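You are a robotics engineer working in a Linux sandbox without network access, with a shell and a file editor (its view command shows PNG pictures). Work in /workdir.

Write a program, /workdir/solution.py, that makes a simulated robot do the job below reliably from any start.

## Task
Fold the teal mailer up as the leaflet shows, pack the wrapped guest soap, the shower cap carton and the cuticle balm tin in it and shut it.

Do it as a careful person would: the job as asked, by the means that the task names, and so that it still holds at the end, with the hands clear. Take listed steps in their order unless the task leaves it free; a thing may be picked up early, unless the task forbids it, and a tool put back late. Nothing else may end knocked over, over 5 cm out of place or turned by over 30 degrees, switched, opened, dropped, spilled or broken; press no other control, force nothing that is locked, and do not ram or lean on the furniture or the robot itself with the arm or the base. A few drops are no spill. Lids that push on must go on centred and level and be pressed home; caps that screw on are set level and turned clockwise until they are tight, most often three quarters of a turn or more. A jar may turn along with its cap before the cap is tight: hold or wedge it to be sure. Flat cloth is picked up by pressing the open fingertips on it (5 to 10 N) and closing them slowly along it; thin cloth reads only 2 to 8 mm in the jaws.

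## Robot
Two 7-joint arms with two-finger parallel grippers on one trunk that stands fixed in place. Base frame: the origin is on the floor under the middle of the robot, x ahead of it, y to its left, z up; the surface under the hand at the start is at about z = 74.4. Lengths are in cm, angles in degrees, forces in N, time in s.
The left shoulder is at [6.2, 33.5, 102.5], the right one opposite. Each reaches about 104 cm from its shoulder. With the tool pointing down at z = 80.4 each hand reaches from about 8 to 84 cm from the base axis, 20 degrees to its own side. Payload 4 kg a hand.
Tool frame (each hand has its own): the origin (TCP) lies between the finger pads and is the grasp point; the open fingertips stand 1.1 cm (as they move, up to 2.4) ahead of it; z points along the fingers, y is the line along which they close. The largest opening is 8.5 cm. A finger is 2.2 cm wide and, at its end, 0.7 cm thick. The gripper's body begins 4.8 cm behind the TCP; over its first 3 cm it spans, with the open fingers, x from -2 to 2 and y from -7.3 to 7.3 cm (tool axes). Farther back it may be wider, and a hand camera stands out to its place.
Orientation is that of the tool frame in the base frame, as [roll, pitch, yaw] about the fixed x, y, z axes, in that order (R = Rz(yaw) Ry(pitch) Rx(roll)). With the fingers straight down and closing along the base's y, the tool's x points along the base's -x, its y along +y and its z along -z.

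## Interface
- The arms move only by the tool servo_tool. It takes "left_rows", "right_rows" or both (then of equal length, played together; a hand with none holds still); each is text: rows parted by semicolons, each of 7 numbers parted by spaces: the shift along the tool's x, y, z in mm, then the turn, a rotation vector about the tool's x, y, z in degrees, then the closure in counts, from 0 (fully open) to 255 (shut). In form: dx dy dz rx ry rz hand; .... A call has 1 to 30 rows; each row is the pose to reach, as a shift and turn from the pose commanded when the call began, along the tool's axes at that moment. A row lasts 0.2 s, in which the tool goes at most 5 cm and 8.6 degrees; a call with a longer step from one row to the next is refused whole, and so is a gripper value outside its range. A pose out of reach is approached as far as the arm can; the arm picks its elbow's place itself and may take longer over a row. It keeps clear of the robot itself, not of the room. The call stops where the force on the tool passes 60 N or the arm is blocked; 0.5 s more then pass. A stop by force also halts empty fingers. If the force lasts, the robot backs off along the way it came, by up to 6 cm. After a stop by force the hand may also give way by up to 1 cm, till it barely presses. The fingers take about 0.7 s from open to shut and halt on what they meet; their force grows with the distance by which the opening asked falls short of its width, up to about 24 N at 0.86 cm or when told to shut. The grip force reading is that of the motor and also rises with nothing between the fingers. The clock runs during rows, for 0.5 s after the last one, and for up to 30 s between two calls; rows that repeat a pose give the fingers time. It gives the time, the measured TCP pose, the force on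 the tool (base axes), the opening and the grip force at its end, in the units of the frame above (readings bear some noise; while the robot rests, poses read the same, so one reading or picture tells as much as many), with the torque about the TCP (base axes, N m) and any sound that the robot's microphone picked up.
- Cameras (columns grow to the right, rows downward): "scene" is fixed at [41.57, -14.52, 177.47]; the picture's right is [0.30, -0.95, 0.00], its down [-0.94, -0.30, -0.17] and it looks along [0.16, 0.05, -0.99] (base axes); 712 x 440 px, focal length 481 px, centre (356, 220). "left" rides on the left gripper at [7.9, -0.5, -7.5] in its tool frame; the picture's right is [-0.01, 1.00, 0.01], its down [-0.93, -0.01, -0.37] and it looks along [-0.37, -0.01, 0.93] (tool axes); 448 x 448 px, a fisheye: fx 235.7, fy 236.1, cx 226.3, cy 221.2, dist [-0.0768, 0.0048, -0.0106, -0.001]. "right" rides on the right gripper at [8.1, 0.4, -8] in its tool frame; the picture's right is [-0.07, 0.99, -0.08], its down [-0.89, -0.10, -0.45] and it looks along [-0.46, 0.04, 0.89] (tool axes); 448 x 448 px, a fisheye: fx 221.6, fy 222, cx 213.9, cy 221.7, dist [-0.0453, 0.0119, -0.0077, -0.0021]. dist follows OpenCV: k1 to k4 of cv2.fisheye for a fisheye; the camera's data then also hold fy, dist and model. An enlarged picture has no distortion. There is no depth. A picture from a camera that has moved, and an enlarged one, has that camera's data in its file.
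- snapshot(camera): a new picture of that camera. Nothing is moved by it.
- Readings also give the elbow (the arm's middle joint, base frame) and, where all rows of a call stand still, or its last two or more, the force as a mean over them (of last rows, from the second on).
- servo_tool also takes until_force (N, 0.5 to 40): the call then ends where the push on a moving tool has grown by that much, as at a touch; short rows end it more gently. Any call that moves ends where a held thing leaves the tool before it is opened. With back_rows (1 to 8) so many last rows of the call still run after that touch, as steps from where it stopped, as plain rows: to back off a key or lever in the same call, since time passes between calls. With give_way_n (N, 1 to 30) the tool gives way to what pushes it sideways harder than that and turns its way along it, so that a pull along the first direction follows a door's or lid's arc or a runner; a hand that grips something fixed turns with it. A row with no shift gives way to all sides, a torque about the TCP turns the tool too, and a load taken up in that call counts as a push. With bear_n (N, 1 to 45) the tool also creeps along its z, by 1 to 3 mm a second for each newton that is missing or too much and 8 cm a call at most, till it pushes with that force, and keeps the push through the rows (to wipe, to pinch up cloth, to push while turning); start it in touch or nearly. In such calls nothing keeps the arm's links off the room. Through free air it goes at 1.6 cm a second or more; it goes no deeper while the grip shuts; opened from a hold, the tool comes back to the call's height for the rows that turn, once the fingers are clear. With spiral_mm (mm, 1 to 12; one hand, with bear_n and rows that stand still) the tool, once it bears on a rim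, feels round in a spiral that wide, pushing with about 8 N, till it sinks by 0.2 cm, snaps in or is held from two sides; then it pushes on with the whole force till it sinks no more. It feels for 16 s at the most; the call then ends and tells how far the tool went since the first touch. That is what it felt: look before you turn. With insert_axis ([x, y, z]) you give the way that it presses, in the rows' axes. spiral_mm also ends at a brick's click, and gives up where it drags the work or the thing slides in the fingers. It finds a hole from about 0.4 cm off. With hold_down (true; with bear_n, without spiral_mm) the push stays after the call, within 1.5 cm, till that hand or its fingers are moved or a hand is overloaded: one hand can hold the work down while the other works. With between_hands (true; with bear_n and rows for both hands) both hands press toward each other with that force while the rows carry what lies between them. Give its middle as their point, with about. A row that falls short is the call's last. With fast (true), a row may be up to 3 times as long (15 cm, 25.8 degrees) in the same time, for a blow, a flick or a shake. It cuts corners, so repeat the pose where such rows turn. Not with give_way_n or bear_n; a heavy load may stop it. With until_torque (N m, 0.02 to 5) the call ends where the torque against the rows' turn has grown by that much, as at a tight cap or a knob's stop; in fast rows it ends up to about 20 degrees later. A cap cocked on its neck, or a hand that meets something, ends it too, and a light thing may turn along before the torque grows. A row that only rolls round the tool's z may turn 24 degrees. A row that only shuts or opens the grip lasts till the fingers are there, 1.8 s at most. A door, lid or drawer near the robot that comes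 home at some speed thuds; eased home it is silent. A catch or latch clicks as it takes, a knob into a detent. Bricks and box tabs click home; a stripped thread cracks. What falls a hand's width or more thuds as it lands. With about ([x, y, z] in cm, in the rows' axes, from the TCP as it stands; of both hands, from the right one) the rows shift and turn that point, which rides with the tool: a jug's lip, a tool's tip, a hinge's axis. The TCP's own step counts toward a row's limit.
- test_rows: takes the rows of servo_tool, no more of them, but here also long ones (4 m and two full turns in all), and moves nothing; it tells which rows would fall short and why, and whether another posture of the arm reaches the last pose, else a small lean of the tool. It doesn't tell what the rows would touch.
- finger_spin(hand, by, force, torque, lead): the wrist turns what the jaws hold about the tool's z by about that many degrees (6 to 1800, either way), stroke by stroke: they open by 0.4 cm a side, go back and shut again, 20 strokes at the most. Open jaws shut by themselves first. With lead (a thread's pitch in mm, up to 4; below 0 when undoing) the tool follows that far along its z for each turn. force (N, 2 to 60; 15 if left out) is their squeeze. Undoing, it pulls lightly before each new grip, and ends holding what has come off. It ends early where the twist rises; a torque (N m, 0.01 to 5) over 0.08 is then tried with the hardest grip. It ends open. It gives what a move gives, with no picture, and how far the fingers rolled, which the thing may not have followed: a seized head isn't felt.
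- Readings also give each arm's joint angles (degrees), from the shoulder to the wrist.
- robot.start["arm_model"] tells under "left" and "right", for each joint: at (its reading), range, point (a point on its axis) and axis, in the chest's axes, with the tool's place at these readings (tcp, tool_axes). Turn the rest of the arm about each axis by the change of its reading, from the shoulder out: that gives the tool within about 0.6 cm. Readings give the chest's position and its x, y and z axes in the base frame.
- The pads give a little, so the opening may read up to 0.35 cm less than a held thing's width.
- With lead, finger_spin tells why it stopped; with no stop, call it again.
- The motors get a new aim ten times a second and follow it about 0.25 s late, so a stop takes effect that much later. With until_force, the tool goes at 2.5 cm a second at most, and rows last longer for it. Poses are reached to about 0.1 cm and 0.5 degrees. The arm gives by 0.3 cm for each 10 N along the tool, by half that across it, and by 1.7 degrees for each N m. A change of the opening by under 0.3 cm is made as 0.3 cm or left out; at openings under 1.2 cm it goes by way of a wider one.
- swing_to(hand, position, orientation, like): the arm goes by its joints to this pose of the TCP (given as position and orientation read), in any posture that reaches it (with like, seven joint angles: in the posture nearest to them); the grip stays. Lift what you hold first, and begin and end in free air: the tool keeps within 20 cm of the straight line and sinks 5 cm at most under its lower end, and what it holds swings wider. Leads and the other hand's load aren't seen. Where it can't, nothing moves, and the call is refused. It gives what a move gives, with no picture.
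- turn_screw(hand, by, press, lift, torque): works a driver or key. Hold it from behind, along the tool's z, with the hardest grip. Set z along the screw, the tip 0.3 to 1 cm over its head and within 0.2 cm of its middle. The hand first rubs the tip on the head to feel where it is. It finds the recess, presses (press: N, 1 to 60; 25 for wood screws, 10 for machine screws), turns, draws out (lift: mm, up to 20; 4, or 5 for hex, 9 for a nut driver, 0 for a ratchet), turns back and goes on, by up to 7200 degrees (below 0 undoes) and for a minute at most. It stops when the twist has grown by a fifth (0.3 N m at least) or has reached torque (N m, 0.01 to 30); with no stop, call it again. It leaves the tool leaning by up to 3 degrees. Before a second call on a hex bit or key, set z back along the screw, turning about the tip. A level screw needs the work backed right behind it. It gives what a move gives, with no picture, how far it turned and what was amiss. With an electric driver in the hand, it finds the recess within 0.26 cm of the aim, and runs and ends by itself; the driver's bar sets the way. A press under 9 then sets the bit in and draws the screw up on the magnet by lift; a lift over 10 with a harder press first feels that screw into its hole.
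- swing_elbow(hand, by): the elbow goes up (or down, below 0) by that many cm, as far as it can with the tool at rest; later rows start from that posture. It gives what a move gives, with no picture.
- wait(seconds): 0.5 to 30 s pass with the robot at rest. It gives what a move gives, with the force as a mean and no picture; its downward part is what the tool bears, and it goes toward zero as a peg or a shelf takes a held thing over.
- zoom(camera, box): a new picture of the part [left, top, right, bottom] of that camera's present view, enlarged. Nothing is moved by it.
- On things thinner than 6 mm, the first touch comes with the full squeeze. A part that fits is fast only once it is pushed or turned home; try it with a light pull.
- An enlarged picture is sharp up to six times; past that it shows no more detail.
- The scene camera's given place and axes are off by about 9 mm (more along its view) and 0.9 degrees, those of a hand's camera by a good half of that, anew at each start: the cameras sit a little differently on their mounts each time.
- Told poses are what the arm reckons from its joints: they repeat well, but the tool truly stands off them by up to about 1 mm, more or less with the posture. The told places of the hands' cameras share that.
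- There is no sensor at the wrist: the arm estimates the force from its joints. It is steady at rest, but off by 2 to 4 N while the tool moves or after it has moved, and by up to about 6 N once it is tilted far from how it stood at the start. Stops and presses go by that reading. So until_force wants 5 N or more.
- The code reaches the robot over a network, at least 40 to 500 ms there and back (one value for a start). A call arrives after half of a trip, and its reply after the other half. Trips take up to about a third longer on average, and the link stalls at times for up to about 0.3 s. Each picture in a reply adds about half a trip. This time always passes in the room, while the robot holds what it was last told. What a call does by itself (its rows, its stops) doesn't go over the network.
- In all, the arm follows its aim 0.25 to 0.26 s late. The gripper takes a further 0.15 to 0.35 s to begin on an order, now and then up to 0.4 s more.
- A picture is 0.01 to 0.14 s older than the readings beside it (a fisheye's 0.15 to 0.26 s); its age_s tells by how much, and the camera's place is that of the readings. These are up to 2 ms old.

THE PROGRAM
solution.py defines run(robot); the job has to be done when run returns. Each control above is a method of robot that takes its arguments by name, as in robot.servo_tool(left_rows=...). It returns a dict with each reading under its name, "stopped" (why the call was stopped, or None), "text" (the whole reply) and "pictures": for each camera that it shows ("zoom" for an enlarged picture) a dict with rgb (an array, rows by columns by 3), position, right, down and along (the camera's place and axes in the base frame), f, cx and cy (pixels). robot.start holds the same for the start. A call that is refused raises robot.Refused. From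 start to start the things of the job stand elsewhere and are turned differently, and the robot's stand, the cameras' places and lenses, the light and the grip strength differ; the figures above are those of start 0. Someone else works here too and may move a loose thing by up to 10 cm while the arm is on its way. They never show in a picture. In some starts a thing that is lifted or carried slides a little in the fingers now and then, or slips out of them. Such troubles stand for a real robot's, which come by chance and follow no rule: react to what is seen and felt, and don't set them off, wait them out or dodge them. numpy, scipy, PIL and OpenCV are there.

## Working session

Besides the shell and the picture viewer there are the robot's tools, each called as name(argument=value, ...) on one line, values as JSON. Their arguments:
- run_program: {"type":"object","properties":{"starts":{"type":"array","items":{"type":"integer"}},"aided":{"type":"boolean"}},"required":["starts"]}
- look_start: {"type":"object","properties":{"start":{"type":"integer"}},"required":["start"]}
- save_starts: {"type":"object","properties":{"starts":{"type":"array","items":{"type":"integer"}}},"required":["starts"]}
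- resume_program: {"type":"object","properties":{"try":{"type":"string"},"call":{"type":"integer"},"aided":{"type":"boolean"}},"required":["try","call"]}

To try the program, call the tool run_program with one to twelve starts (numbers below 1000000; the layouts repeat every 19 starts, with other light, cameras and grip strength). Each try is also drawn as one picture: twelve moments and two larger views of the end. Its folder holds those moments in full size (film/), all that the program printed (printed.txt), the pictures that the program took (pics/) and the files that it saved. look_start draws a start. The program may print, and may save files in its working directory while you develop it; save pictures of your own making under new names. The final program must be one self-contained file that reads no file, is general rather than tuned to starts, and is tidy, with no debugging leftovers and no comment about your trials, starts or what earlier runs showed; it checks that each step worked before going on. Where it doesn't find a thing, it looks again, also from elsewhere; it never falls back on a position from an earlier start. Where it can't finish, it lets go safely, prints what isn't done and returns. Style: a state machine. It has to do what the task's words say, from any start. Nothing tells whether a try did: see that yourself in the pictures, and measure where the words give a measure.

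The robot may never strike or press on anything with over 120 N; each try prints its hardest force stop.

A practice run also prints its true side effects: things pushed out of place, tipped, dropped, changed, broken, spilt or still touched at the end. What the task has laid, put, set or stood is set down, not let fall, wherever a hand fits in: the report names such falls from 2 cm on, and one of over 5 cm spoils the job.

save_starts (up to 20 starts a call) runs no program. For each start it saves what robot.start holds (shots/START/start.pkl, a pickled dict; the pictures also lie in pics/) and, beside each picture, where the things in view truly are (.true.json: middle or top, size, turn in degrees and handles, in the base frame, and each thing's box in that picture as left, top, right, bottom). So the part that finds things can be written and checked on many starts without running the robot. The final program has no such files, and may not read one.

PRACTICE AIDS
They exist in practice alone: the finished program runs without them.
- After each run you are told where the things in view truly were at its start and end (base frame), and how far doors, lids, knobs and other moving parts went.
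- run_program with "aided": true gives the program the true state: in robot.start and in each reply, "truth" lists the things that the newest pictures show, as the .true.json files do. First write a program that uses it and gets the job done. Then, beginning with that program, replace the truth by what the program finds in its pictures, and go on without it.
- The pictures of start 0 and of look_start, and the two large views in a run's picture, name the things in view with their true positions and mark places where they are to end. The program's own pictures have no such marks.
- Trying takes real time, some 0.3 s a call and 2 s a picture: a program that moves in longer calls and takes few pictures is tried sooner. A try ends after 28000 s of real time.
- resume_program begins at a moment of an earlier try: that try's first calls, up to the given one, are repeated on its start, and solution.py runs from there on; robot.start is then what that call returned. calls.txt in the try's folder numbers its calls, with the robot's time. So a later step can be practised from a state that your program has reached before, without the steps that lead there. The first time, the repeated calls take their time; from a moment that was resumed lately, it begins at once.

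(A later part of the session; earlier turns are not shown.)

run_program(starts=[20,27,31,32,33,35], aided=true)

```text
start 20: the program ran to its end; ended at 716 s after 412 calls; force stops 0; side effects: none; picture: runs/053_start20/film.png
truly, at the start (base frame, cm): teal mailer middle [52.4, -5.7, 73.8], turned 156.0 degrees; wrapped guest soap middle [32.3, -37.4, 74.6], turned -119.0 degrees; teal mailer inside top [52.3, -6.0, 73.9], turned 156.0 degrees; shower cap carton middle [67.2, 17.6, 74.5], turned 81.0 degrees; cuticle balm tin middle [52.2, -43.2, 74.6], turned -55.0 degrees; teal mailer front wall middle [55.9, 2.1, 73.8], turned to 0.0 degrees (shut 90.0, open 0.0); teal mailer right front ear middle [45.0, 6.7, 73.8], turned to -0.0 degrees (shut 90.0, open 0.0); teal mailer left lid wing middle [55.5, -25.7, 73.8], turned to 0.0 degrees (shut 90.0, open 0.0); teal mailer right outer wall middle [41.0, -0.6, 73.8], turned to -0.0 degrees (shut 90.0, open 0.0); teal mailer tuck flap middle [42.3, -28.5, 73.8], turned to -0.0 degrees (shut 90.0, open 0.0); teal mailer right wall top middle [38.2, 0.7, 73.8], turned to -0.0 degrees (shut 90.0, open 0.0); teal mailer left front ear middle [66.6, -2.8, 73.8], turned to -0.0 degrees (shut 90.0, open 0.0); teal mailer right inner wall middle [35.3, 1.9, 73.8], turned to -0.0 degrees (shut 90.0, open 0.0); teal mailer lid middle [45.6, -21.1, 73.8], turned to -0.0 degrees (shut 90.0, open 0.0); teal mailer left outer wall middle [63.9, -10.7, 73.8], turned to -0.0 degrees (shut 90.0, open 0.0); teal mailer right back ear middle [38.3, -8.5, 73.8], turned to 0.0 degrees (shut 90.0, open 0.0)
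truly, at the end (base frame, cm): teal mailer inside top [58.1, -0.1, 73.9], turned -90.0 degrees; teal mailer right wall top middle [57.7, -9.5, 79.6], turned to 87.2 degrees (shut 90.0, open 0.0); teal mailer left wall top middle [57.6, 9.3, 79.6], turned to 88.2 degrees (shut 90.0, open 0.0); teal mailer right lid wing middle [57.5, -8.9, 77.5], turned to 88.1 degrees (shut 90.0, open 0.0); teal mailer right outer wall middle [57.7, -9.7, 76.7], turned to 89.6 degrees (shut 90.0, open 0.0); teal mailer left lid wing middle [57.4, 8.7, 77.5], turned to 88.2 degrees (shut 90.0, open 0.0); teal mailer left outer wall middle [57.6, 9.5, 76.7], turned to 89.6 degrees (shut 90.0, open 0.0); teal mailer right inner wall middle [57.7, -9.2, 76.8], turned to 92.8 degrees (shut 90.0, open 0.0); teal mailer left inner wall middle [57.6, 9.0, 76.8], turned to 91.8 degrees (shut 90.0, open 0.0); teal mailer lid middle [57.6, -0.1, 79.6], turned to 88.0 degrees (shut 90.0, open 0.0); teal mailer tuck flap middle [52.2, -0.1, 77.1], turned to 91.5 degrees (shut 90.0, open 0.0); teal mailer front wall middle [52.0, -0.1, 76.7], turned to 89.1 degrees (shut 90.0, open 0.0); teal mailer back wall middle [63.2, -0.1, 76.7], turned to 91.3 degrees (shut 90.0, open 0.0); leaflet middle [88.4, -23.6, 87.0], turned -104.0 degrees
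truly, parts that move: teal mailer front wall turns from 90 (shut) to 0 (open) degrees: 0 at the start, -50.7 to 136.2 on the way, 89.1 at the end; teal mailer right front ear turns from 90 (shut) to 0 (open) degrees: -0 at the start, -0 to 172 on the way, 89.5 at the end; teal mailer left lid wing turns from 90 (shut) to 0 (open) degrees: 0 at the start, -0.4 to 98.4 on the way, 88.2 at the end; teal mailer right outer wall turns from 90 (shut) to 0 (open) degrees: -0 at the start, -1.1 to 90.4 on the way, 89.6 at the end; teal mailer tuck flap turns from 90 (shut) to 0 (open) degrees: -0 at the start, -0 to 111.4 on the way, 91.5 at the end; teal mailer right wall top turns from 90 (shut) to 0 (open) degrees: -0 at the start, -0.1 to 103.5 on the way, 87.2 at the end; teal mailer left front ear turns from 90 (shut) to 0 (open) degrees: -0 at the start, -0 to 172 on the way, 89.5 at the end; teal mailer right inner wall turns from 90 (shut) to 0 (open) degrees: -0 at the start, -0 to 103.4 on the way, 92.8 at the end
The mailer is folded, packed and shut.

start 27: the program ran to its end; ended at 842 s after 507 calls; force stops 0; side effects: none; picture: runs/053_start27/film.png
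truly, at the start (base frame, cm): teal mailer middle [37.1, -28.1, 74.2], turned -84.0 degrees; wrapped guest soap middle [39.7, -50.3, 75.1], turned 2.0 degrees; teal mailer inside top [37.5, -28.1, 74.3], turned -84.0 degrees; shower cap carton middle [53.0, -44.3, 74.9], turned -80.0 degrees; cuticle balm tin middle [44.0, -3.6, 74.9], turned 104.0 degrees; teal mailer right inner wall middle [39.0, -46.7, 74.2], turned to -0.0 degrees (shut 90.0, open 0.0); teal mailer right wall top middle [38.7, -43.7, 74.2], turned to -0.0 degrees (shut 90.0, open 0.0); teal mailer right outer wall middle [38.4, -40.6, 74.2], turned to -0.0 degrees (shut 90.0, open 0.0); teal mailer right front ear middle [30.0, -40.7, 74.2], turned to -0.0 degrees (shut 90.0, open 0.0); teal mailer left inner wall middle [35.2, -9.5, 74.2], turned to 0.0 degrees (shut 90.0, open 0.0); teal mailer right back ear middle [46.6, -39.0, 74.2], turned to 0.0 degrees (shut 90.0, open 0.0); teal mailer left wall top middle [35.5, -12.6, 74.2], turned to 0.0 degrees (shut 90.0, open 0.0); teal mailer left outer wall middle [35.8, -15.7, 74.2], turned to -0.0 degrees (shut 90.0, open 0.0); teal mailer left back ear middle [44.2, -15.5, 74.2], turned to 0.0 degrees (shut 90.0, open 0.0); teal mailer left front ear middle [27.6, -17.2, 74.2], turned to -0.0 degrees (shut 90.0, open 0.0); teal mailer right lid wing middle [55.2, -37.3, 74.2], turned to 0.0 degrees (shut 90.0, open 0.0)
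truly, at the end (base frame, cm): teal mailer middle [57.3, -0.1, 74.2], turned -89.0 degrees; wrapped guest soap middle [56.7, -5.7, 75.1], turned 180.0 degrees; teal mailer inside top [57.7, -0.1, 74.3], turned -89.0 degrees; shower cap carton middle [56.5, 6.0, 75.1], turned -1.0 degrees; cuticle balm tin middle [57.3, 0.2, 75.1], turned -63.0 degrees; teal mailer right wall top middle [57.5, -9.5, 80.0], turned to 88.3 degrees (shut 90.0, open 0.0); teal mailer left wall top middle [57.2, 9.3, 80.0], turned to 87.5 degrees (shut 90.0, open 0.0); teal mailer right front ear middle [54.3, -9.5, 77.0], turned to 89.5 degrees (shut 90.0, open 0.0); teal mailer left front ear middle [54.0, 9.2, 77.0], turned to 89.5 degrees (shut 90.0, open 0.0); teal mailer right lid wing middle [57.3, -8.9, 77.8], turned to 88.1 degrees (shut 90.0, open 0.0); teal mailer left lid wing middle [57.0, 8.7, 77.8], turned to 88.2 degrees (shut 90.0, open 0.0); teal mailer right outer wall middle [57.5, -9.7, 77.1], turned to 89.6 degrees (shut 90.0, open 0.0); teal mailer left outer wall middle [57.2, 9.5, 77.1], turned to 89.6 degrees (shut 90.0, open 0.0); teal mailer right inner wall middle [57.5, -9.2, 77.2], turned to 91.8 degrees (shut 90.0, open 0.0); teal mailer left inner wall middle [57.2, 9.0, 77.2], turned to 92.5 degrees (shut 90.0, open 0.0); teal mailer left back ear middle [60.3, 9.3, 76.9], turned to 89.5 degrees (shut 90.0, open 0.0)
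truly, parts that move: teal mailer right inner wall turns from 90 (shut) to 0 (open) degrees: -0 at the start, -0 to 103.4 on the way, 91.8 at the end; teal mailer right wall top turns from 90 (shut) to 0 (open) degrees: -0 at the start, -0.1 to 100.8 on the way, 88.3 at the end; teal mailer right outer wall turns from 90 (shut) to 0 (open) degrees: -0 at the start, -1 to 89.8 on the way, 89.6 at the end; teal mailer right front ear turns from 90 (shut) to 0 (open) degrees: -0 at the start, -0 to 172 on the way, 89.5 at the end; teal mailer left inner wall turns from 90 (shut) to 0 (open) degrees: 0 at the start, 0 to 106 on the way, 92.5 at the end; teal mailer right back ear turns from 90 (shut) to 0 (open) degrees: 0 at the start, 0 to 172 on the way, 89.5 at the end; teal mailer left wall top turns from 90 (shut) to 0 (open) degrees: 0 at the start, 0 to 103.5 on the way, 87.5 at the end; teal mailer left outer wall turns from 90 (shut) to 0 (open) degrees: -0 at the start, -1.2 to 90.4 on the way, 89.6 at the end
make_room: the shower cap carton is not to be found from close by
make_room: the shower cap carton is not to be found from close by
make_room: the shower cap carton is not to be found from close by
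The mailer is folded, packed and shut.

start 31: the program ran to its end; ended at 796 s after 396 calls; force stops 0; side effects: none; picture: runs/053_start31/film.png
truly, at the start (base frame, cm): teal mailer middle [45.1, -14.1, 74.4], turned -63.0 degrees; wrapped guest soap middle [53.9, -43.1, 75.1], turned -35.0 degrees; teal mailer inside top [45.5, -14.0, 74.5], turned -63.0 degrees; shower cap carton middle [65.5, 21.5, 75.2], turned 11.0 degrees; cuticle balm tin middle [32.0, -32.8, 75.2], turned -9.0 degrees; teal mailer left back ear middle [47.2, 0.2, 74.4], turned to 0.0 degrees (shut 90.0, open 0.0); teal mailer left inner wall middle [36.7, 2.6, 74.4], turned to 0.0 degrees (shut 90.0, open 0.0); teal mailer left wall top middle [38.1, -0.2, 74.4], turned to 0.0 degrees (shut 90.0, open 0.0); teal mailer left lid wing middle [55.4, 3.3, 74.4], turned to 0.0 degrees (shut 90.0, open 0.0); teal mailer left outer wall middle [39.5, -3.0, 74.4], turned to -0.0 degrees (shut 90.0, open 0.0); teal mailer right inner wall middle [53.6, -30.8, 74.4], turned to 0.0 degrees (shut 90.0, open 0.0); teal mailer right front ear middle [43.0, -28.4, 74.4], turned to -0.0 degrees (shut 90.0, open 0.0); teal mailer right wall top middle [52.2, -28.1, 74.4], turned to 0.0 degrees (shut 90.0, open 0.0); teal mailer right outer wall middle [50.8, -25.3, 74.4], turned to 0.0 degrees (shut 90.0, open 0.0); teal mailer back wall middle [52.7, -10.3, 74.4], turned to -0.0 degrees (shut 90.0, open 0.0); teal mailer left front ear middle [32.3, -7.4, 74.4], turned to -0.0 degrees (shut 90.0, open 0.0)
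truly, at the end (base frame, cm): teal mailer right wall top middle [57.9, -9.5, 80.2], turned to 88.0 degrees (shut 90.0, open 0.0); teal mailer left wall top middle [58.1, 9.2, 80.2], turned to 87.9 degrees (shut 90.0, open 0.0); teal mailer right lid wing middle [57.7, -9.0, 78.1], turned to 88.6 degrees (shut 90.0, open 0.0); teal mailer right outer wall middle [57.9, -9.8, 77.3], turned to 89.6 degrees (shut 90.0, open 0.0); teal mailer left lid wing middle [57.9, 8.6, 78.1], turned to 88.7 degrees (shut 90.0, open 0.0); teal mailer left outer wall middle [58.1, 9.4, 77.3], turned to 89.5 degrees (shut 90.0, open 0.0); teal mailer left inner wall middle [58.1, 8.9, 77.4], turned to 91.6 degrees (shut 90.0, open 0.0); teal mailer lid middle [57.9, -0.2, 80.2], turned to 88.8 degrees (shut 90.0, open 0.0); teal mailer tuck flap middle [52.5, -0.1, 77.6], turned to 90.8 degrees (shut 90.0, open 0.0); teal mailer front wall middle [52.3, -0.1, 77.3], turned to 89.1 degrees (shut 90.0, open 0.0); teal mailer back wall middle [63.5, -0.2, 77.3], turned to 91.3 degrees (shut 90.0, open 0.0)
truly, parts that move: teal mailer left back ear turns from 90 (shut) to 0 (open) degrees: 0 at the start, 0 to 172 on the way, 89.5 at the end; teal mailer left inner wall turns from 90 (shut) to 0 (open) degrees: 0 at the start, 0 to 107 on the way, 91.6 at the end; teal mailer left wall top turns from 90 (shut) to 0 (open) degrees: 0 at the start, 0 to 102.9 on the way, 87.9 at the end; teal mailer left lid wing turns from 90 (shut) to 0 (open) degrees: 0 at the start, 0 to 99 on the way, 88.7 at the end; teal mailer left outer wall turns from 90 (shut) to 0 (open) degrees: -0 at the start, -0.6 to 90.4 on the way, 89.5 at the end; teal mailer right inner wall turns from 90 (shut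) to 0 (open) degrees: 0 at the start, 0 to 102.8 on the way, 91.7 at the end; teal mailer right front ear turns from 90 (shut) to 0 (open) degrees: -0 at the start, -0 to 172 on the way, 89.5 at the end; teal mailer right wall top turns from 90 (shut) to 0 (open) degrees: 0 at the start, 0 to 103.5 on the way, 88 at the end
The mailer is folded, packed and shut.

start 32: the program ran to its end; ended at 889 s after 497 calls; force stops 0; side effects: none; picture: runs/053_start32/film.png
truly, at the start (base frame, cm): teal mailer middle [45.4, 8.3, 73.9], turned 107.0 degrees; wrapped guest soap middle [57.8, -25.5, 74.8], turned 178.0 degrees; teal mailer inside top [45.0, 8.2, 74.0], turned 107.0 degrees; shower cap carton middle [64.7, -23.1, 74.7], turned 91.0 degrees; cuticle balm tin middle [57.5, 25.7, 74.7], turned 90.0 degrees; teal mailer right front ear middle [49.9, 22.0, 73.9], turned to -0.0 degrees (shut 90.0, open 0.0); teal mailer right outer wall middle [41.8, 20.2, 73.9], turned to -0.0 degrees (shut 90.0, open 0.0); teal mailer front wall middle [53.5, 10.8, 73.9], turned to 0.0 degrees (shut 90.0, open 0.0); teal mailer right wall top middle [40.8, 23.2, 73.9], turned to -0.0 degrees (shut 90.0, open 0.0); teal mailer right inner wall middle [39.9, 26.2, 73.9], turned to 0.0 degrees (shut 90.0, open 0.0); teal mailer left inner wall middle [50.9, -9.6, 73.9], turned to -0.0 degrees (shut 90.0, open 0.0); teal mailer left wall top middle [50.0, -6.6, 73.9], turned to -0.0 degrees (shut 90.0, open 0.0); teal mailer right back ear middle [34.0, 17.1, 73.9], turned to -0.0 degrees (shut 90.0, open 0.0); teal mailer left outer wall middle [49.1, -3.7, 73.9], turned to -0.0 degrees (shut 90.0, open 0.0); teal mailer left back ear middle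 [40.9, -5.4, 73.9], turned to 0.0 degrees (shut 90.0, open 0.0); teal mailer back wall middle [37.3, 5.8, 73.9], turned to -0.0 degrees (shut 90.0, open 0.0)
truly, at the end (base frame, cm): teal mailer right wall top middle [57.3, -9.4, 79.8], turned to 87.6 degrees (shut 90.0, open 0.0); teal mailer left wall top middle [57.4, 9.3, 79.8], turned to 88.0 degrees (shut 90.0, open 0.0); teal mailer right outer wall middle [57.3, -9.7, 76.9], turned to 89.5 degrees (shut 90.0, open 0.0); teal mailer right lid wing middle [57.2, -8.8, 77.4], turned to 89.0 degrees (shut 90.0, open 0.0); teal mailer left outer wall middle [57.4, 9.6, 76.9], turned to 89.6 degrees (shut 90.0, open 0.0); teal mailer right inner wall middle [57.3, -9.1, 76.9], turned to 91.7 degrees (shut 90.0, open 0.0); teal mailer left inner wall middle [57.4, 9.1, 76.9], turned to 92.2 degrees (shut 90.0, open 0.0); teal mailer lid middle [57.3, -0.1, 79.6], turned to 90.3 degrees (shut 90.0, open 0.0); teal mailer front wall middle [51.7, 0.0, 76.8], turned to 89.1 degrees (shut 90.0, open 0.0); teal mailer tuck flap middle [51.9, 0.0, 76.8], turned to 89.3 degrees (shut 90.0, open 0.0); teal mailer back wall middle [62.9, -0.1, 76.9], turned to 91.3 degrees (shut 90.0, open 0.0)
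truly, parts that move: teal mailer right front ear turns from 90 (shut) to 0 (open) degrees: -0 at the start, -0 to 172 on the way, 89.5 at the end; teal mailer right outer wall turns from 90 (shut) to 0 (open) degrees: -0 at the start, -0.9 to 90.4 on the way, 89.5 at the end; teal mailer front wall turns from 90 (shut) to 0 (open) degrees: 0 at the start, -50.2 to 135.9 on the way, 89.1 at the end; teal mailer right wall top turns from 90 (shut) to 0 (open) degrees: -0 at the start, -0 to 95 on the way, 87.6 at the end; teal mailer right inner wall turns from 90 (shut) to 0 (open) degrees: 0 at the start, 0 to 107.6 on the way, 91.7 at the end; teal mailer left inner wall turns from 90 (shut) to 0 (open) degrees: -0 at the start, -0 to 103.3 on the way, 92.2 at the end; teal mailer left wall top turns from 90 (shut) to 0 (open) degrees: -0 at the start, -0.1 to 101 on the way, 88 at the end; teal mailer right back ear turns from 90 (shut) to 0 (open) degrees: -0 at the start, -0 to 172 on the way, 89.5 at the end
The mailer is folded, packed and shut.

start 33: the program ran to its end; ended at 902 s after 547 calls; force stops 0; side effects: none; picture: runs/053_start33/film.png
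truly, at the start (base frame, cm): teal mailer middle [63.0, -6.5, 73.2], turned 99.0 degrees; wrapped guest soap middle [70.1, -31.1, 74.0], turned -158.0 degrees; teal mailer inside top [62.6, -6.6, 73.3], turned 99.0 degrees; shower cap carton middle [36.2, -32.0, 74.0], turned -172.0 degrees; cuticle balm tin middle [44.4, 24.1, 73.9], turned 91.0 degrees; teal mailer right inner wall middle [60.1, 12.0, 73.2], turned to 0.0 degrees (shut 90.0, open 0.0); teal mailer right wall top middle [60.6, 8.9, 73.2], turned to 0.0 degrees (shut 90.0, open 0.0); teal mailer right back ear middle [52.9, 3.8, 73.2], turned to 0.0 degrees (shut 90.0, open 0.0); teal mailer right outer wall middle [61.1, 5.8, 73.2], turned to -0.0 degrees (shut 90.0, open 0.0); teal mailer left lid wing middle [47.9, -20.0, 73.2], turned to 0.0 degrees (shut 90.0, open 0.0); teal mailer right lid wing middle [44.5, 1.6, 73.2], turned to 0.0 degrees (shut 90.0, open 0.0); teal mailer left back ear middle [56.7, -19.5, 73.2], turned to 0.0 degrees (shut 90.0, open 0.0); teal mailer right front ear middle [69.4, 6.5, 73.2], turned to -0.0 degrees (shut 90.0, open 0.0); teal mailer back wall middle [54.6, -7.9, 73.2], turned to -0.0 degrees (shut 90.0, open 0.0); teal mailer tuck flap middle [38.4, -10.4, 73.2], turned to -0.0 degrees (shut 90.0, open 0.0); teal mailer lid middle [46.4, -9.2, 73.2], turned to -0.0 degrees (shut 90.0, open 0.0)
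truly, at the end (base frame, cm): teal mailer middle [57.8, -0.2, 73.2], turned -90.0 degrees; wrapped guest soap middle [56.4, -5.7, 74.2], turned -5.0 degrees; shower cap carton middle [56.8, 6.0, 74.2], turned -178.0 degrees; teal mailer right wall top middle [57.8, -9.6, 79.0], turned to 88.3 degrees (shut 90.0, open 0.0); teal mailer left wall top middle [57.7, 9.1, 79.0], turned to 87.1 degrees (shut 90.0, open 0.0); teal mailer right outer wall middle [57.8, -9.8, 76.1], turned to 89.6 degrees (shut 90.0, open 0.0); teal mailer right lid wing middle [57.7, -9.0, 76.7], turned to 88.3 degrees (shut 90.0, open 0.0); teal mailer right inner wall middle [57.8, -9.3, 76.2], turned to 91.6 degrees (shut 90.0, open 0.0); teal mailer left outer wall middle [57.7, 9.4, 76.1], turned to 89.6 degrees (shut 90.0, open 0.0); teal mailer left lid wing middle [57.6, 8.6, 76.7], turned to 88.3 degrees (shut 90.0, open 0.0); teal mailer left inner wall middle [57.7, 8.9, 76.2], turned to 92.8 degrees (shut 90.0, open 0.0); teal mailer lid middle [57.7, -0.2, 78.9], turned to 90.0 degrees (shut 90.0, open 0.0); teal mailer tuck flap middle [52.3, -0.3, 76.2], turned to 89.6 degrees (shut 90.0, open 0.0); teal mailer front wall middle [52.1, -0.3, 76.1], turned to 89.1 degrees (shut 90.0, open 0.0); teal mailer back wall middle [63.3, -0.2, 76.1], turned to 91.3 degrees (shut 90.0, open 0.0)
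truly, parts that move: teal mailer right inner wall turns from 90 (shut) to 0 (open) degrees: 0 at the start, 0 to 103.3 on the way, 91.6 at the end; teal mailer right wall top turns from 90 (shut) to 0 (open) degrees: 0 at the start, 0 to 100.6 on the way, 88.3 at the end; teal mailer right back ear turns from 90 (shut) to 0 (open) degrees: 0 at the start, 0 to 172 on the way, 89.5 at the end; teal mailer right outer wall turns from 90 (shut) to 0 (open) degrees: -0 at the start, -0.9 to 89.8 on the way, 89.6 at the end; teal mailer left lid wing turns from 90 (shut) to 0 (open) degrees: 0 at the start, 0 to 98.6 on the way, 88.3 at the end; teal mailer right lid wing turns from 90 (shut) to 0 (open) degrees: 0 at the start, -8.3 to 97.4 on the way, 88.3 at the end; teal mailer left back ear turns from 90 (shut) to 0 (open) degrees: 0 at the start, -0.1 to 171.9 on the way, 89.5 at the end; teal mailer right front ear turns from 90 (shut) to 0 (open) degrees: -0 at the start, -0 to 170.2 on the way, 89.5 at the end
pack: what the hand held has slipped out
pack: what the hand held has slipped out
pack: what the hand held has slipped out
The mailer is folded, packed and shut.

start 35: the program ran to its end; ended at 996 s after 476 calls; force stops 0; side effects: none; picture: runs/053_start35/film.png
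truly, at the start (base frame, cm): teal mailer middle [45.1, -15.7, 74.7], turned -101.0 degrees; wrapped guest soap middle [54.5, -44.8, 75.4], turned 97.0 degrees; teal mailer inside top [45.5, -15.8, 74.8], turned -101.0 degrees; shower cap carton middle [75.4, 9.3, 75.5], turned -5.0 degrees; cuticle balm tin middle [47.7, -49.4, 75.5], turned 177.0 degrees; teal mailer right inner wall middle [41.4, -34.0, 74.7], turned to 0.0 degrees (shut 90.0, open 0.0); teal mailer right wall top middle [42.0, -31.0, 74.7], turned to 0.0 degrees (shut 90.0, open 0.0); teal mailer right back ear middle [50.9, -28.9, 74.7], turned to 0.0 degrees (shut 90.0, open 0.0); teal mailer right outer wall middle [42.6, -28.0, 74.7], turned to 0.0 degrees (shut 90.0, open 0.0); teal mailer right lid wing middle [59.6, -29.8, 74.7], turned to 0.0 degrees (shut 90.0, open 0.0); teal mailer left inner wall middle [48.8, 2.6, 74.7], turned to 0.0 degrees (shut 90.0, open 0.0); teal mailer left wall top middle [48.1, -0.4, 74.7], turned to 0.0 degrees (shut 90.0, open 0.0); teal mailer left outer wall middle [47.5, -3.4, 74.7], turned to -0.0 degrees (shut 90.0, open 0.0); teal mailer left back ear middle [55.6, -5.8, 74.7], turned to 0.0 degrees (shut 90.0, open 0.0); teal mailer right front ear middle [34.6, -25.6, 74.7], turned to -0.0 degrees (shut 90.0, open 0.0); teal mailer left front ear middle [39.2, -2.5, 74.7], turned to -0.0 degrees (shut 90.0, open 0.0)
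truly, at the end (base frame, cm): teal mailer right wall top middle [57.6, -9.6, 80.5], turned to 87.8 degrees (shut 90.0, open 0.0); teal mailer left wall top middle [57.5, 9.2, 80.5], turned to 88.6 degrees (shut 90.0, open 0.0); teal mailer right lid wing middle [57.1, -9.0, 79.4], turned to 88.2 degrees (shut 90.0, open 0.0); teal mailer left lid wing middle [57.1, 8.6, 79.4], turned to 87.8 degrees (shut 90.0, open 0.0); teal mailer right outer wall middle [57.6, -9.8, 77.6], turned to 89.6 degrees (shut 90.0, open 0.0); teal mailer left outer wall middle [57.5, 9.4, 77.6], turned to 89.6 degrees (shut 90.0, open 0.0); teal mailer right inner wall middle [57.6, -9.3, 77.7], turned to 92.1 degrees (shut 90.0, open 0.0); teal mailer left inner wall middle [57.5, 9.0, 77.7], turned to 91.8 degrees (shut 90.0, open 0.0); teal mailer tuck flap middle [52.2, -0.2, 79.9], turned to 98.6 degrees (shut 90.0, open 0.0); teal mailer lid middle [57.7, -0.2, 81.5], turned to 78.6 degrees (shut 90.0, open 0.0); teal mailer front wall middle [51.9, -0.2, 77.6], turned to 89.3 degrees (shut 90.0, open 0.0); teal mailer back wall middle [63.1, -0.2, 77.6], turned to 90.8 degrees (shut 90.0, open 0.0)
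truly, parts that move: teal mailer right inner wall turns from 90 (shut) to 0 (open) degrees: 0 at the start, 0 to 108 on the way, 92.1 at the end; teal mailer right wall top turns from 90 (shut) to 0 (open) degrees: 0 at the start, 0 to 103 on the way, 87.8 at the end; teal mailer right back ear turns from 90 (shut) to 0 (open) degrees: 0 at the start, 0 to 172 on the way, 89.5 at the end; teal mailer right outer wall turns from 90 (shut) to 0 (open) degrees: 0 at the start, -0.8 to 90.5 on the way, 89.6 at the end; teal mailer right lid wing turns from 90 (shut) to 0 (open) degrees: 0 at the start, -0.6 to 98.1 on the way, 88.2 at the end; teal mailer left inner wall turns from 90 (shut) to 0 (open) degrees: 0 at the start, 0 to 102.7 on the way, 91.8 at the end; teal mailer left wall top turns from 90 (shut) to 0 (open) degrees: 0 at the start, -0.1 to 102.2 on the way, 88.6 at the end; teal mailer left outer wall turns from 90 (shut) to 0 (open) degrees: -0 at the start, -0.8 to 90.4 on the way, 89.6 at the end
shut_lid: the lid has not stayed shut
shut_lid: the lid has not stayed shut
shut_lid: the lid has not stayed shut
shut_lid: the lid has not stayed shut
Not done: shutting the mailer.
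```

```bash
cd /workdir && sed -n '/== pack/,$p' runs/053_start35/log.txt | sed -E 's/ (lbe|lfe|liw|low|lwt|rbe|rfe|riw|row|rwt)=-?[0-9]+//g' | cut -c1-260 | head -90
```

```text
== pack #218 wide 50
fit #226 t=473 r=848 [47. -0. 74.6] -90.0 match 0.99 |M[-0. 0.2 0.1] -0.0 llw=-1
  item wrapped none 0.10
  item shower  none 0.10
  item cuticle none 0.10
fit #235 t=487 r=859 [47. -0. 74.6] -90.0 match 0.99 |M[-0. 0.2 0.1] -0.0 llw=-1
  item wrapped [ 59.8 -45.8] 10 score 0.16 err [ 0.9 -0.4] -87
  item shower  [69.4 21. ] 176 score 0.20 err [-0.6  0. ] 1
  item cuticle [ 47.8 -50.2] 39 score 0.42 err [ 0.1 -0.8] 42
  item wrapped [ 58.4 -45.4] 97 score 0.26 err [-0.5  0. ] 0
  item wrapped [ 59. -46.] 97 score 0.29 err [ 0.1 -0.6] 0
gripped 17.1 #245 t=505 |l[-29. -0. 24.8] F[ 1 -2 -1] w3.46 |r[45.9 11.9 0.4] F[-1 0 -1] w4.20 |M[-0. 0.2 0.1] -0 0 llw=-1 l=-1
fit #251 t=510 r=881 [47. -0. 74.6] -89.9 match 0.98 |M[-0. 0.2 0.1] -0.1 bw=89 fw=90 llw=-1 l=-1
set down #255 t=520 |l[-29. 0. 24.8] F[ 1 -1 0] w3.46 |r[ 2.1 -0.5 0.8] F[ 0 -1 0] w5.53 |M[-0. 0.2 0.1] -0 0 bw=89 fw=90 l=-1 wra[ 2.1 -1.1 1. ] -3
pushed #260 t=528 |l[-29. 0. 24.8] F[ 1 -2 0] w3.46 |r[ 1.1 -0.5 4.1] F[0 0 0] w0.00 |M[-0. 0.2 0.1] -0 0 bw=89 fw=90 l=-1 wra[ 4.9 -1.2 1. ] -4
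== pack #261 wide 58
fit #267 t=537 r=908 [47. -0. 74.6] -90.0 match 0.99 |M[-0. 0.2 0.1] 0.0 llw=-1
  item wrapped [45.6 -4.8] -4 score 0.28 err [-0.3  0.1] -0
  item shower  none 0.10
  item cuticle none 0.10
fit #276 t=551 r=920 [47. -0. 74.6] -90.0 match 0.99 |M[-0. 0.2 0.1] -0.0 llw=-1
  item shower  [69.4 21. ] 175 score 0.20 err [-0.6  0. ] 0
  item cuticle [ 47.8 -50.2] 38 score 0.42 err [ 0.1 -0.8] 41
  item shower  [70. 21.] -5 score 0.30 err [0. 0.] 0
  item shower  [70.2 21. ] -5 score 0.31 err [0.2 0. ] 0
gripped 13.7 #286 t=568 |l[-21. 23.3 0.7] F[ 1 -1 0] w3.53 |r[29. -0. 24.8] F[ 1 -1 -1] w8.50 |M[-0. 0.2 0.1] -0 0 bw=89 llw=-1 l=-1
fit #292 t=574 r=944 [47. -0. 74.6] -90.0 match 0.99 |M[-0. 0.2 0.1] 0.0 bw=89 fw=90 llw=-1 l=-1
set down #296 t=585 |l[-2.6 -0.5 0.7] F[ 2 -1 1] w4.87 |r[28.9 -0. 24.8] F[ 1 -1 -1] w8.50 |M[-0. 0.2 0.1] 0 0 bw=89 fw=90 l=-1 wra[ 4.9 -1.1 1. ] -4 sho[-2.5 -0.8 1.1] 3
pushed #301 t=593 |l[-1.3 -0.6 4.1] F[ 1 -1 0] w0.00 |r[28.9 -0. 24.8] F[ 1 -2 -1] w8.50 |M[-0. 0.2 0.1] 0 0 bw=89 fw=90 l=-1 wra[ 4.9 -1.1 1. ] -4 sho[-5.4 -0.8 1.1] 4
== pack #302 wide 55
fit #308 t=602 r=976 [47. -0. 74.6] -90.0 match 0.99 |M[-0. 0.2 0.1] -0.0 llw=-1
  item wrapped [45.6 -4.8] -5 score 0.27 err [-0.3  0.1] -1
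  item shower  [45.8  5.6] 4 score 0.31 err [-0.4  0.2] 0
  item cuticle none 0.10
fit #317 t=616 r=993 [47. -0. 74.6] -89.9 match 0.99 |M[-0. 0.2 0.1] -0.1 llw=-1
  item cuticle [ 47.8 -50.2] 35 score 0.42 err [ 0.1 -0.8] 38
  item cuticle [ 47.2 -49.6] -7 score 0.29 err [-0.5 -0.2] -4
  item cuticle [ 47.  -49.4] -38 score 0.47 err [-0.7  0. ] -35
gripped 17.4 #327 t=632 |l[-29. 0. 24.8] F[ 1 -1 1] w0.00 |r[49.4 -0.1 0.6] F[0 0 0] w4.09 |M[-0. 0.2 0.1] -0 0 bw=89 fw=90 llw=-1 l=-1
fit #333 t=638 r=1019 [47. -0. 74.6] -89.9 match 0.98 |M[-0. 0.2 0.1] -0.1 bw=89 fw=90 llw=-1 l=-1
  ! stopped in row 3 (right hand): the force on the tool changed by as much as was asked; the commanded pose now lies on the row's line, as far along as the tool got
set down #337 t=649 |l[-29. 0.1 24.8] F[ 0 -3 0] w0.00 |r[-0.2 -0.4 1.2] F[1 0 1] w5.49 |M[0.6 0.1 0.1] -0 0 bw=89 fw=90 l=-1 wra[ 5.7 -1.2 1. ] -4 sho[-6.5 -1. 1. ] 1 cut[ 0.2 -1.1 1.1] -7
== pack #339 wide 55
fit #345 t=659 r=1045 [47. -0.6 74.6] -90.0 match 0.99 |M[-0. 0.1 0.1] 0.0 llw=-1
  item wrapped [45.6 -5.6] -5 score 0.28 err [-0.3  0.1] -1
  item shower  [45.6  6.6] 1 score 0.32 err [-0.4  0.1] 1
  item cuticle [45.6 -0.2] 41 score 0.33 err [-0.3 -0. ] 48
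== turn_wings_in #348 wide 54
fit #354 t=674 r=1061 [47. -0.6 74.6] -90.0 match 0.98 |M[-0. 0.1 0.1] -0.0 llw=-1
fit #363 t=689 r=1085 [57.3 -0. 74.6] -90.3 match 0.94 |M[-0. 0. 0.1] 0.3 llw=-1
wings taken #366 t=697 |l[-11.6 5.7 13. ] F[ 2 -1 1] w0.21 |r[11.6 5.6 13. ] F[-1 -1 0] w0.21 |M[-0. -0.1 0.2] -1 0 l=-1
wings in #367 t=704 |l[-8.4 -1.6 8.9] F[-2 -1 3] w0.21[ 27 39 -22 123 112 45 -152] |r[ 8.3 -1.5 8.9] F[1 1 0] w0.21[ 28 39 -22 122 112 44 -152] |M[0.1 0. 0.2] 0 0 llw=98 l=44 rlw=98
released #368 t=706 |l[-8.3 -1.6 8.9] F[ 0 -1 4] w0.21 |r[16.3 -1.6 8.8] F[0 1 1] w1.47 |M[0.1 0. 0.1] 0 0 llw=98 l=44 rlw=88
== bend_tuck_flap #368 wide 60
tuck taken #372 t=724 |l[-8.3 -1.6 8.9] F[0 1 3] w0.21 |r[ 5.5 -4.1 15.5] F[0 1 1] w0.21 |M[0.1 0. 0.1] 0 0 fw=90 llw=98 l=44 rlw=88
released #373 t=727 |l[-16.3 -1.6 8.8] F[-1 -1 1] w1.47 |r[ 5.5 -4.1 15.5] F[0 0 3] w0.21 |M[0.1 0. 0.1] 0 0 llw=88 l=43 rlw=88
rim #380 t=742 |l[-10. -0.1 5.8] F[ 1 -1 14] w5.08 |r[ 5.5 -4. 15.5] F[0 1 1] w0.21 |M[0.1 0. 0.1] 0 0 bw=91 fw=90 llw=88 l=44 rlw=88
tuck bent #381 t=748 |l[-10.1 -0. 5.7] F[-1 -1 13] w5.08[ 6 45 -13 88 -13 43 85] |r[ 5.5 -3.8 11.8] F[-1 -2 0] w0.24[-18 76 -16 99 -81 82 128] |M[-0. 0.3 0.2] 1 1 llw=88 l=47 rlw=88 tf=88
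tuck free #382 t=752 |l[-10.1 -0.1 5.7] F[ 0 0 12] w5.08 |r[11.5 -6.3 13.1] F[-1 0 -1] w2.48 |M[0.1 0.1 0.1] 0 0 fw=90 llw=88 l=46 rlw=88
== shut_lid #382 wide 49
tuck under #386 t=771 |l[-10.1 -0.1 5.7] F[ 1 0 12] w5.08 |r[ 2.4 -1.5 9.7] F[-2 -2 0] w4.51 |M[0.1 0.1 0.1] 0 0 fw=90 llw=88 l=52 rlw=88 tf=114
tuck in #387 t=773 |l[-10.1 -0.1 5.7] F[ 1 0 12] w5.08[ 6 45 -13 88 -13 44 85] |r[ 2.4 -2.3 7.5] F[ 1 -1 2] w4.55[ 64 41 35 104 -15 20 -118] |M[0.1 0.1 0.1] 0 0 fw=90 llw=88 l=66 rlw=88 tf=114
half #388 t=775 |l[-10.1 -0.1 5.7] F[ 1 0 12] w5.08 |r[ 2.4 -3.3 7.6] F[0 1 1] w5.88 |M[0.1 0.1 0.1] 0 0 fw=89 llw=88 l=73 rlw=88 tf=102
pressed #389 t=777 |l[-10.1 -0.1 5.7] F[ 1 0 12] w5.08 |r[ 2.4 -3.1 7.5] F[0 6 9] w5.98 |M[0.1 0.1 0.1] 0 0 fw=89 llw=88 l=79 rlw=88 tf=99
shut #390 t=778 |l[-10.1 -0.1 5.7] F[ 1 -1 12] w5.08 |r[ 2.5 -3.7 14.7] F[ 1 -1 0] w5.84 |M[0.1 0.1 0.1] 0 0 bw=91 fw=89 llw=88 l=78 rlw=88 tf=99 wra[ 5.3 -1.3 1. ] -4 sho[-6.9 -1.1 1.1] 0 cut[-0.2 -1.3 1.1] -7
fit #400 t=800 r=1286 [56.9 -0.2 74.6] -90.0 match 0.97 lid=82 tuck=91 |M[-0.1 0.4 0.1] -0.0 fw=89 llw=88 l=78 rlw=88 tf=99
SETBACK the lid has not stayed shut #401 t=800 |l[-29.1 -9.9 24.8] F[ 0 -1 -1] w8.50[-15 18 -6 96 -20 70 83] |r[ 28.7 -10. 24.8] F[ 1 0 -1] w8.50[-16 18 -6 97 -20 70 82] |M[-0.1 0.4 0.1] -0 0 bw=91 fw=89 llw=88 l=78 rlw=88 tf=99
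== shut_lid #403 wide 56
rim #409 t=824 |l[-10.1 -0. 5.7] F[ 1 -3 12] w5.04 |r[28.8 -9.9 24.8] F[ 0 0 -1] w8.50 |M[-0.1 0.4 0.1] -0 0 bw=91 fw=89 llw=88 l=78 rlw=88 tf=99
tuck under #411 t=834 |l[-10.1 -0. 5.7] F[ 2 -3 12] w5.04 |r[ 2.5 -1.4 9.8] F[0 0 0] w4.51 |M[-0.1 0.4 0.1] -0 0 bw=91 fw=89 llw=88 l=78 rlw=88 tf=99
tuck in #412 t=837 |l[-10.2 -0. 5.7] F[ 1 -3 11] w5.04[ 7 45 -11 88 -14 44 85] |r[ 2.4 -2.5 7.9] F[ 0 -5 6] w4.79[ 65 40 35 104 -15 21 -118] |M[-0.1 0.4 0.1] -0 0 bw=90 fw=89 llw=88 l=80 rlw=88 tf=97
half #413 t=840 |l[-10.2 0. 5.7] F[ 1 -3 12] w5.04 |r[ 2.4 -3.4 7.5] F[ 0 0 -1] w5.81 |M[-0.1 0.4 0.1] -0 0 bw=89 fw=89 llw=88 l=80 rlw=88 tf=97
pressed #414 t=841 |l[-10.2 0. 5.7] F[ 1 -3 12] w5.04 |r[ 2.5 -3.1 7.5] F[1 3 8] w6.23 |M[-0.1 0.4 0.1] -0 0 bw=90 fw=89 llw=88 l=80 rlw=88 tf=97
shut #415 t=842 |l[-10.2 0. 5.7] F[ 1 -3 11] w5.04 |r[ 2.5 -3.6 14.9] F[ 0 -1 -2] w6.09 |M[-0.1 0.4 0.1] -0 0 bw=90 fw=89 llw=88 l=79 rlw=88 tf=98
fit #425 t=863 r=1356 [57.1 -0.2 74.6] -90.1 match 0.98 lid=82 tuck=100 |M[-0.1 0.2 0.1] 0.1 bw=90 fw=89 llw=88 l=79 rlw=88 tf=98
SETBACK the lid has not stayed shut #426 t=863 |l[-29.1 -10. 24.8] F[ 1 0 -1] w8.50[-15 18 -6 96 -20 70 82] |r[28.8 -9.9 24.7] F[0 0 1] w8.50[-15 19 -6 96 -20 70 83] |M[-0.1 0.2 0.1] 0 0 bw=90 fw=89 llw=88 l=79 rlw=88 tf=98
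== shut_lid #428 wide 56
rim #433 t=885 |l[-10.1 0.1 5.8] F[ 0 -2 10] w5.08 |r[ 28.8 -10. 24.8] F[ 1 -1 0] w8.50 |M[-0.1 0.2 0.1] 0 0 bw=90 fw=89 llw=88 l=79 rlw=88 tf=98
tuck under #435 t=896 |l[-10.1 0.1 5.8] F[ 0 -1 10] w5.08 |r[ 2.5 -1.5 9.7] F[0 0 0] w4.51 |M[-0.1 0.2 0.1] 0 0 bw=90 fw=89 llw=88 l=79 rlw=88 tf=98
tuck in #436 t=899 |l[-10.1 0.1 5.8] F[ 1 -1 10] w5.08[ 7 45 -12 88 -13 44 84] |r[ 2.4 -2.6 7.8] F[ 1 -5 6] w4.76[ 65 40 36 104 -16 20 -117] |M[-0.1 0.2 0.1] 0 0 bw=90 fw=89 llw=88 l=80 rlw=88 tf=97
half #437 t=902 |l[-10.1 0.1 5.8] F[ 1 -2 11] w5.08 |r[ 2.6 -3.4 7.5] F[ 0 -1 0] w5.84 |M[-0.1 0.2 0.1] 0 0 bw=89 fw=89 llw=88 l=80 rlw=88 tf=97
pressed #438 t=903 |l[-10.1 0.1 5.8] F[ 1 -2 11] w5.08 |r[ 2.6 -3.1 7.5] F[0 2 7] w5.98 |M[-0.1 0.2 0.1] 0 0 bw=90 fw=89 llw=88 l=80 rlw=88 tf=97
shut #439 t=905 |l[-10.1 0.1 5.8] F[ 1 -2 11] w5.08 |r[ 2.5 -3.6 14.8] F[ 1 -1 -1] w5.84 |M[-0.1 0.2 0.1] 0 0 bw=90 fw=89 llw=88 l=79 rlw=88 tf=98
fit #449 t=928 r=1427 [57.1 -0.2 74.6] -89.7 match 0.98 lid=82 tuck=100 |M[-0.1 0.2 0.1] -0.3 bw=90 fw=89 llw=88 l=79 rlw=88 tf=98
SETBACK the lid has not stayed shut #450 t=928 |l[-29.3 -10. 24.8] F[ 1 -1 -1] w8.50[-15 18 -6 96 -20 70 83] |r[ 28.7 -10.2 24.7] F[-1 0 0] w8.50[-16 18 -7 97 -20 69 82] |M[-0.1 0.2 0.1] -0 0 bw=90 fw=89 llw=88 l=79 rlw=88 tf=98
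== shut_lid #452 wide 56
rim #457 t=949 |l[-10.1 0. 5.8] F[ 0 -2 9] w5.08 |r[ 28.7 -10.3 24.8] F[-1 -1 1] w8.50 |M[-0.1 0.2 0.1] -0 0 bw=90 fw=89 llw=88 l=79 rlw=88 tf=98
tuck under #459 t=961 |l[-10.1 0. 5.8] F[ 0 -1 9] w5.08 |r[ 2.6 -1.5 9.6] F[0 0 0] w4.44 |M[-0.1 0.2 0.1] -0 0 bw=90 fw=89 llw=88 l=79 rlw=88 tf=98
tuck in #460 t=963 |l[-10.1 0.1 5.8] F[ 1 -1 9] w5.08[ 7 45 -11 88 -14 44 85] |r[ 2.4 -2.5 7.8] F[ 0 -4 6] w4.72[ 65 40 36 104 -17 20 -115] |M[-0.1 0.2 0.1] -0 0 bw=90 fw=89 llw=88 l=80 rlw=88 tf=97
half #461 t=965 |l[-10.1 0.1 5.8] F[ 1 -1 9] w5.08 |r[ 2.5 -3.5 7.5] F[ 0 -3 0] w5.88 |M[-0.1 0.2 0.1] -0 0 bw=89 fw=89 llw=88 l=80 rlw=88 tf=97
```

```bash
cd /workdir && sed -n '1,/== slide_to_edge/p' runs/053_start27/log.txt | cut -c1-150
```

```text
== survey #0 wide 0
seen T [ 37.1 -28.3  74.1] 0.8968085106382979 {'left': 0.0, 'right': 0.0}
  ! stopped in row 16 (right hand): the force on the tool changed by as much as was asked; the commanded pose now lies on the row's line, as far along
T 74.05 [28.  0. 74.] -13 {'scene': array([-0.1,  0.1, -0.6, -0.2,  0.5, -0.5]), 'left': array([ 0. , -0.3, -0. ,  0.2,  0.5,  0.6]), 'right': array([
fit #22 t=49 r=48 [ 37.1 -28.3 74. ] -84.2 match 0.89 |M[-0.2 0. 0.2] 0.2
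== make_room #22 wide 54
fit #28 t=56 r=56 [ 37.1 -28.4 74. ] -84.1 match 0.86 |M[-0.3 0. 0.2] 0.1
  item wrapped [ 39.4 -50.6] 2 score 0.22 err [-0.3 -0.3] 0
  item shower  [ 53.4 -43.8] 101 score 0.22 err [0.4 0.5] 1
  item cuticle [43.8 -3.8] 13 score 0.39 err [-0.2 -0.2] 89
aside wrapped guest soap [ 28. -55.  74.]
  item wrapped [ 39.8 -50.6] 3 score 0.35 err [ 0.1 -0.3] 1
  item wrapped [ 39.6 -50.6] 3 score 0.35 err [-0.1 -0.3] 1
gripped 18.4 #38 t=70 |l[-56.1 15.9 25.3] F[ 2 1 -1] w0.00 |r[22.2 0.3 0.4] F[1 0 1] w4.03 |M[-0.3 0. 0.2] 0 0
== make_room #43 wide 56
fit #49 t=84 r=86 [ 37.1 -28.4 74. ] -84.1 match 0.89 |M[-0.3 0. 0.2] 0.1
  item wrapped [ 27.8 -55.4] 4 score 0.24 err [-0.3 -0.4] 1
  item shower  [ 31.4 -41.4] 11 score 0.12 err [-21.6   2.9] -89
  item cuticle [43.8 -3.8] 13 score 0.40 err [-0.2 -0.2] 89
aside shower cap carton [ 40. -55.  74.]
  item shower  none 0.10
  item shower  none 0.10
  item shower  none 0.10
  item shower  none 0.10
  item shower  none 0.10
  item shower  none 0.10
  item shower  none 0.10
SETBACK the shower cap carton is not to be found from close by #71 t=104 |l[-56.1 15.9 25.3] F[ 0 0 -1] w0.00[-56 37 -75 94 15 70 52] |r[ 7.4 -10.4 16
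== make_room #74 wide 55
fit #78 t=115 r=120 [ 37.1 -28.4 74. ] -84.1 match 0.91 |M[-0.3 0. 0.2] 0.1
  item wrapped [ 27.8 -55.4] 4 score 0.24 err [-0.3 -0.4] 1
  item shower  [ 31.4 -41.4] 13 score 0.12 err [-21.6   2.9] -87
  item cuticle [43.8 -3.8] 13 score 0.41 err [-0.2 -0.2] 89
aside shower cap carton [ 40. -55.  74.]
  item shower  none 0.10
  item shower  none 0.10
  item shower  none 0.10
  item shower  none 0.10
  item shower  none 0.10
  item shower  none 0.10
  item shower  none 0.10
SETBACK the shower cap carton is not to be found from close by #100 t=136 |l[-56.1 15.8 25.3] F[1 1 1] w0.00[-56 37 -75 94 15 70 52] |r[ 7.5 -10.5 16.
== make_room #103 wide 55
fit #107 t=149 r=155 [ 37.1 -28.4 74. ] -84.1 match 0.92 |M[-0.3 0.1 0.2] 0.1
  item wrapped [ 27.8 -55.4] 4 score 0.24 err [-0.3 -0.4] 1
  item shower  [ 31.4 -41.4] 12 score 0.12 err [-21.6   2.9] -88
  item cuticle [43.8 -3.8] 11 score 0.40 err [-0.2 -0.2] 87
aside shower cap carton [ 40. -55.  74.]
  item shower  none 0.10
  item shower  none 0.10
  item shower  none 0.10
  item shower  none 0.10
  item shower  none 0.10
  item shower  none 0.10
  item shower  none 0.10
SETBACK the shower cap carton is not to be found from close by #129 t=168 |l[-56.1 15.8 25.3] F[0 0 0] w0.00[-56 37 -75 94 15 70 52] |r[ 7.4 -10.6 16.
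== make_room #132 wide 55
fit #136 t=180 r=194 [ 37.1 -28.4 74. ] -84.1 match 0.92 |M[-0.3 0. 0.2] 0.1
  item wrapped [ 27.8 -55.4] 4 score 0.24 err [-0.3 -0.4] 1
  item shower  [ 31.4 -41.4] 15 score 0.13 err [-21.6   2.9] -85
  item cuticle [43.8 -3.8] 10 score 0.41 err [-0.2 -0.2] 86
aside cuticle balm tin [ 40. -55.  74.]
  item cuticle [44.6 -3.8] -18 score 0.37 err [ 0.6 -0.2] 58
  item cuticle [43.4 -3.6] -43 score 0.36 err [-0.6  0. ] 33
  item cuticle [44.  -3.4] -1 score 0.28 err [-0.   0.2] 75
gripped 17.8 #149 t=194 |l[-56.1 15.8 25.3] F[1 0 0] w0.00 |r[-24.4 9.5 0.7] F[1 2 0] w4.16 |M[-0.3 0. 0.2] 0 0
== make_room #154 wide 60
fit #160 t=210 r=233 [ 37.1 -28.4 74. ] -84.1 match 0.89 |M[-0.3 0. 0.2] 0.1
  item wrapped [ 27.8 -55.4] 4 score 0.24 err [-0.3 -0.4] 1
  item shower  [ 31.4 -41.4] 11 score 0.12 err [-21.6   2.9] -89
  item cuticle [ 40.2 -55.8] 13 score 0.35 err [ 0.1 -0.7] 88
aside cuticle balm tin [ 40. -55.  74.]
== slide_to_edge #160 wide 54
```

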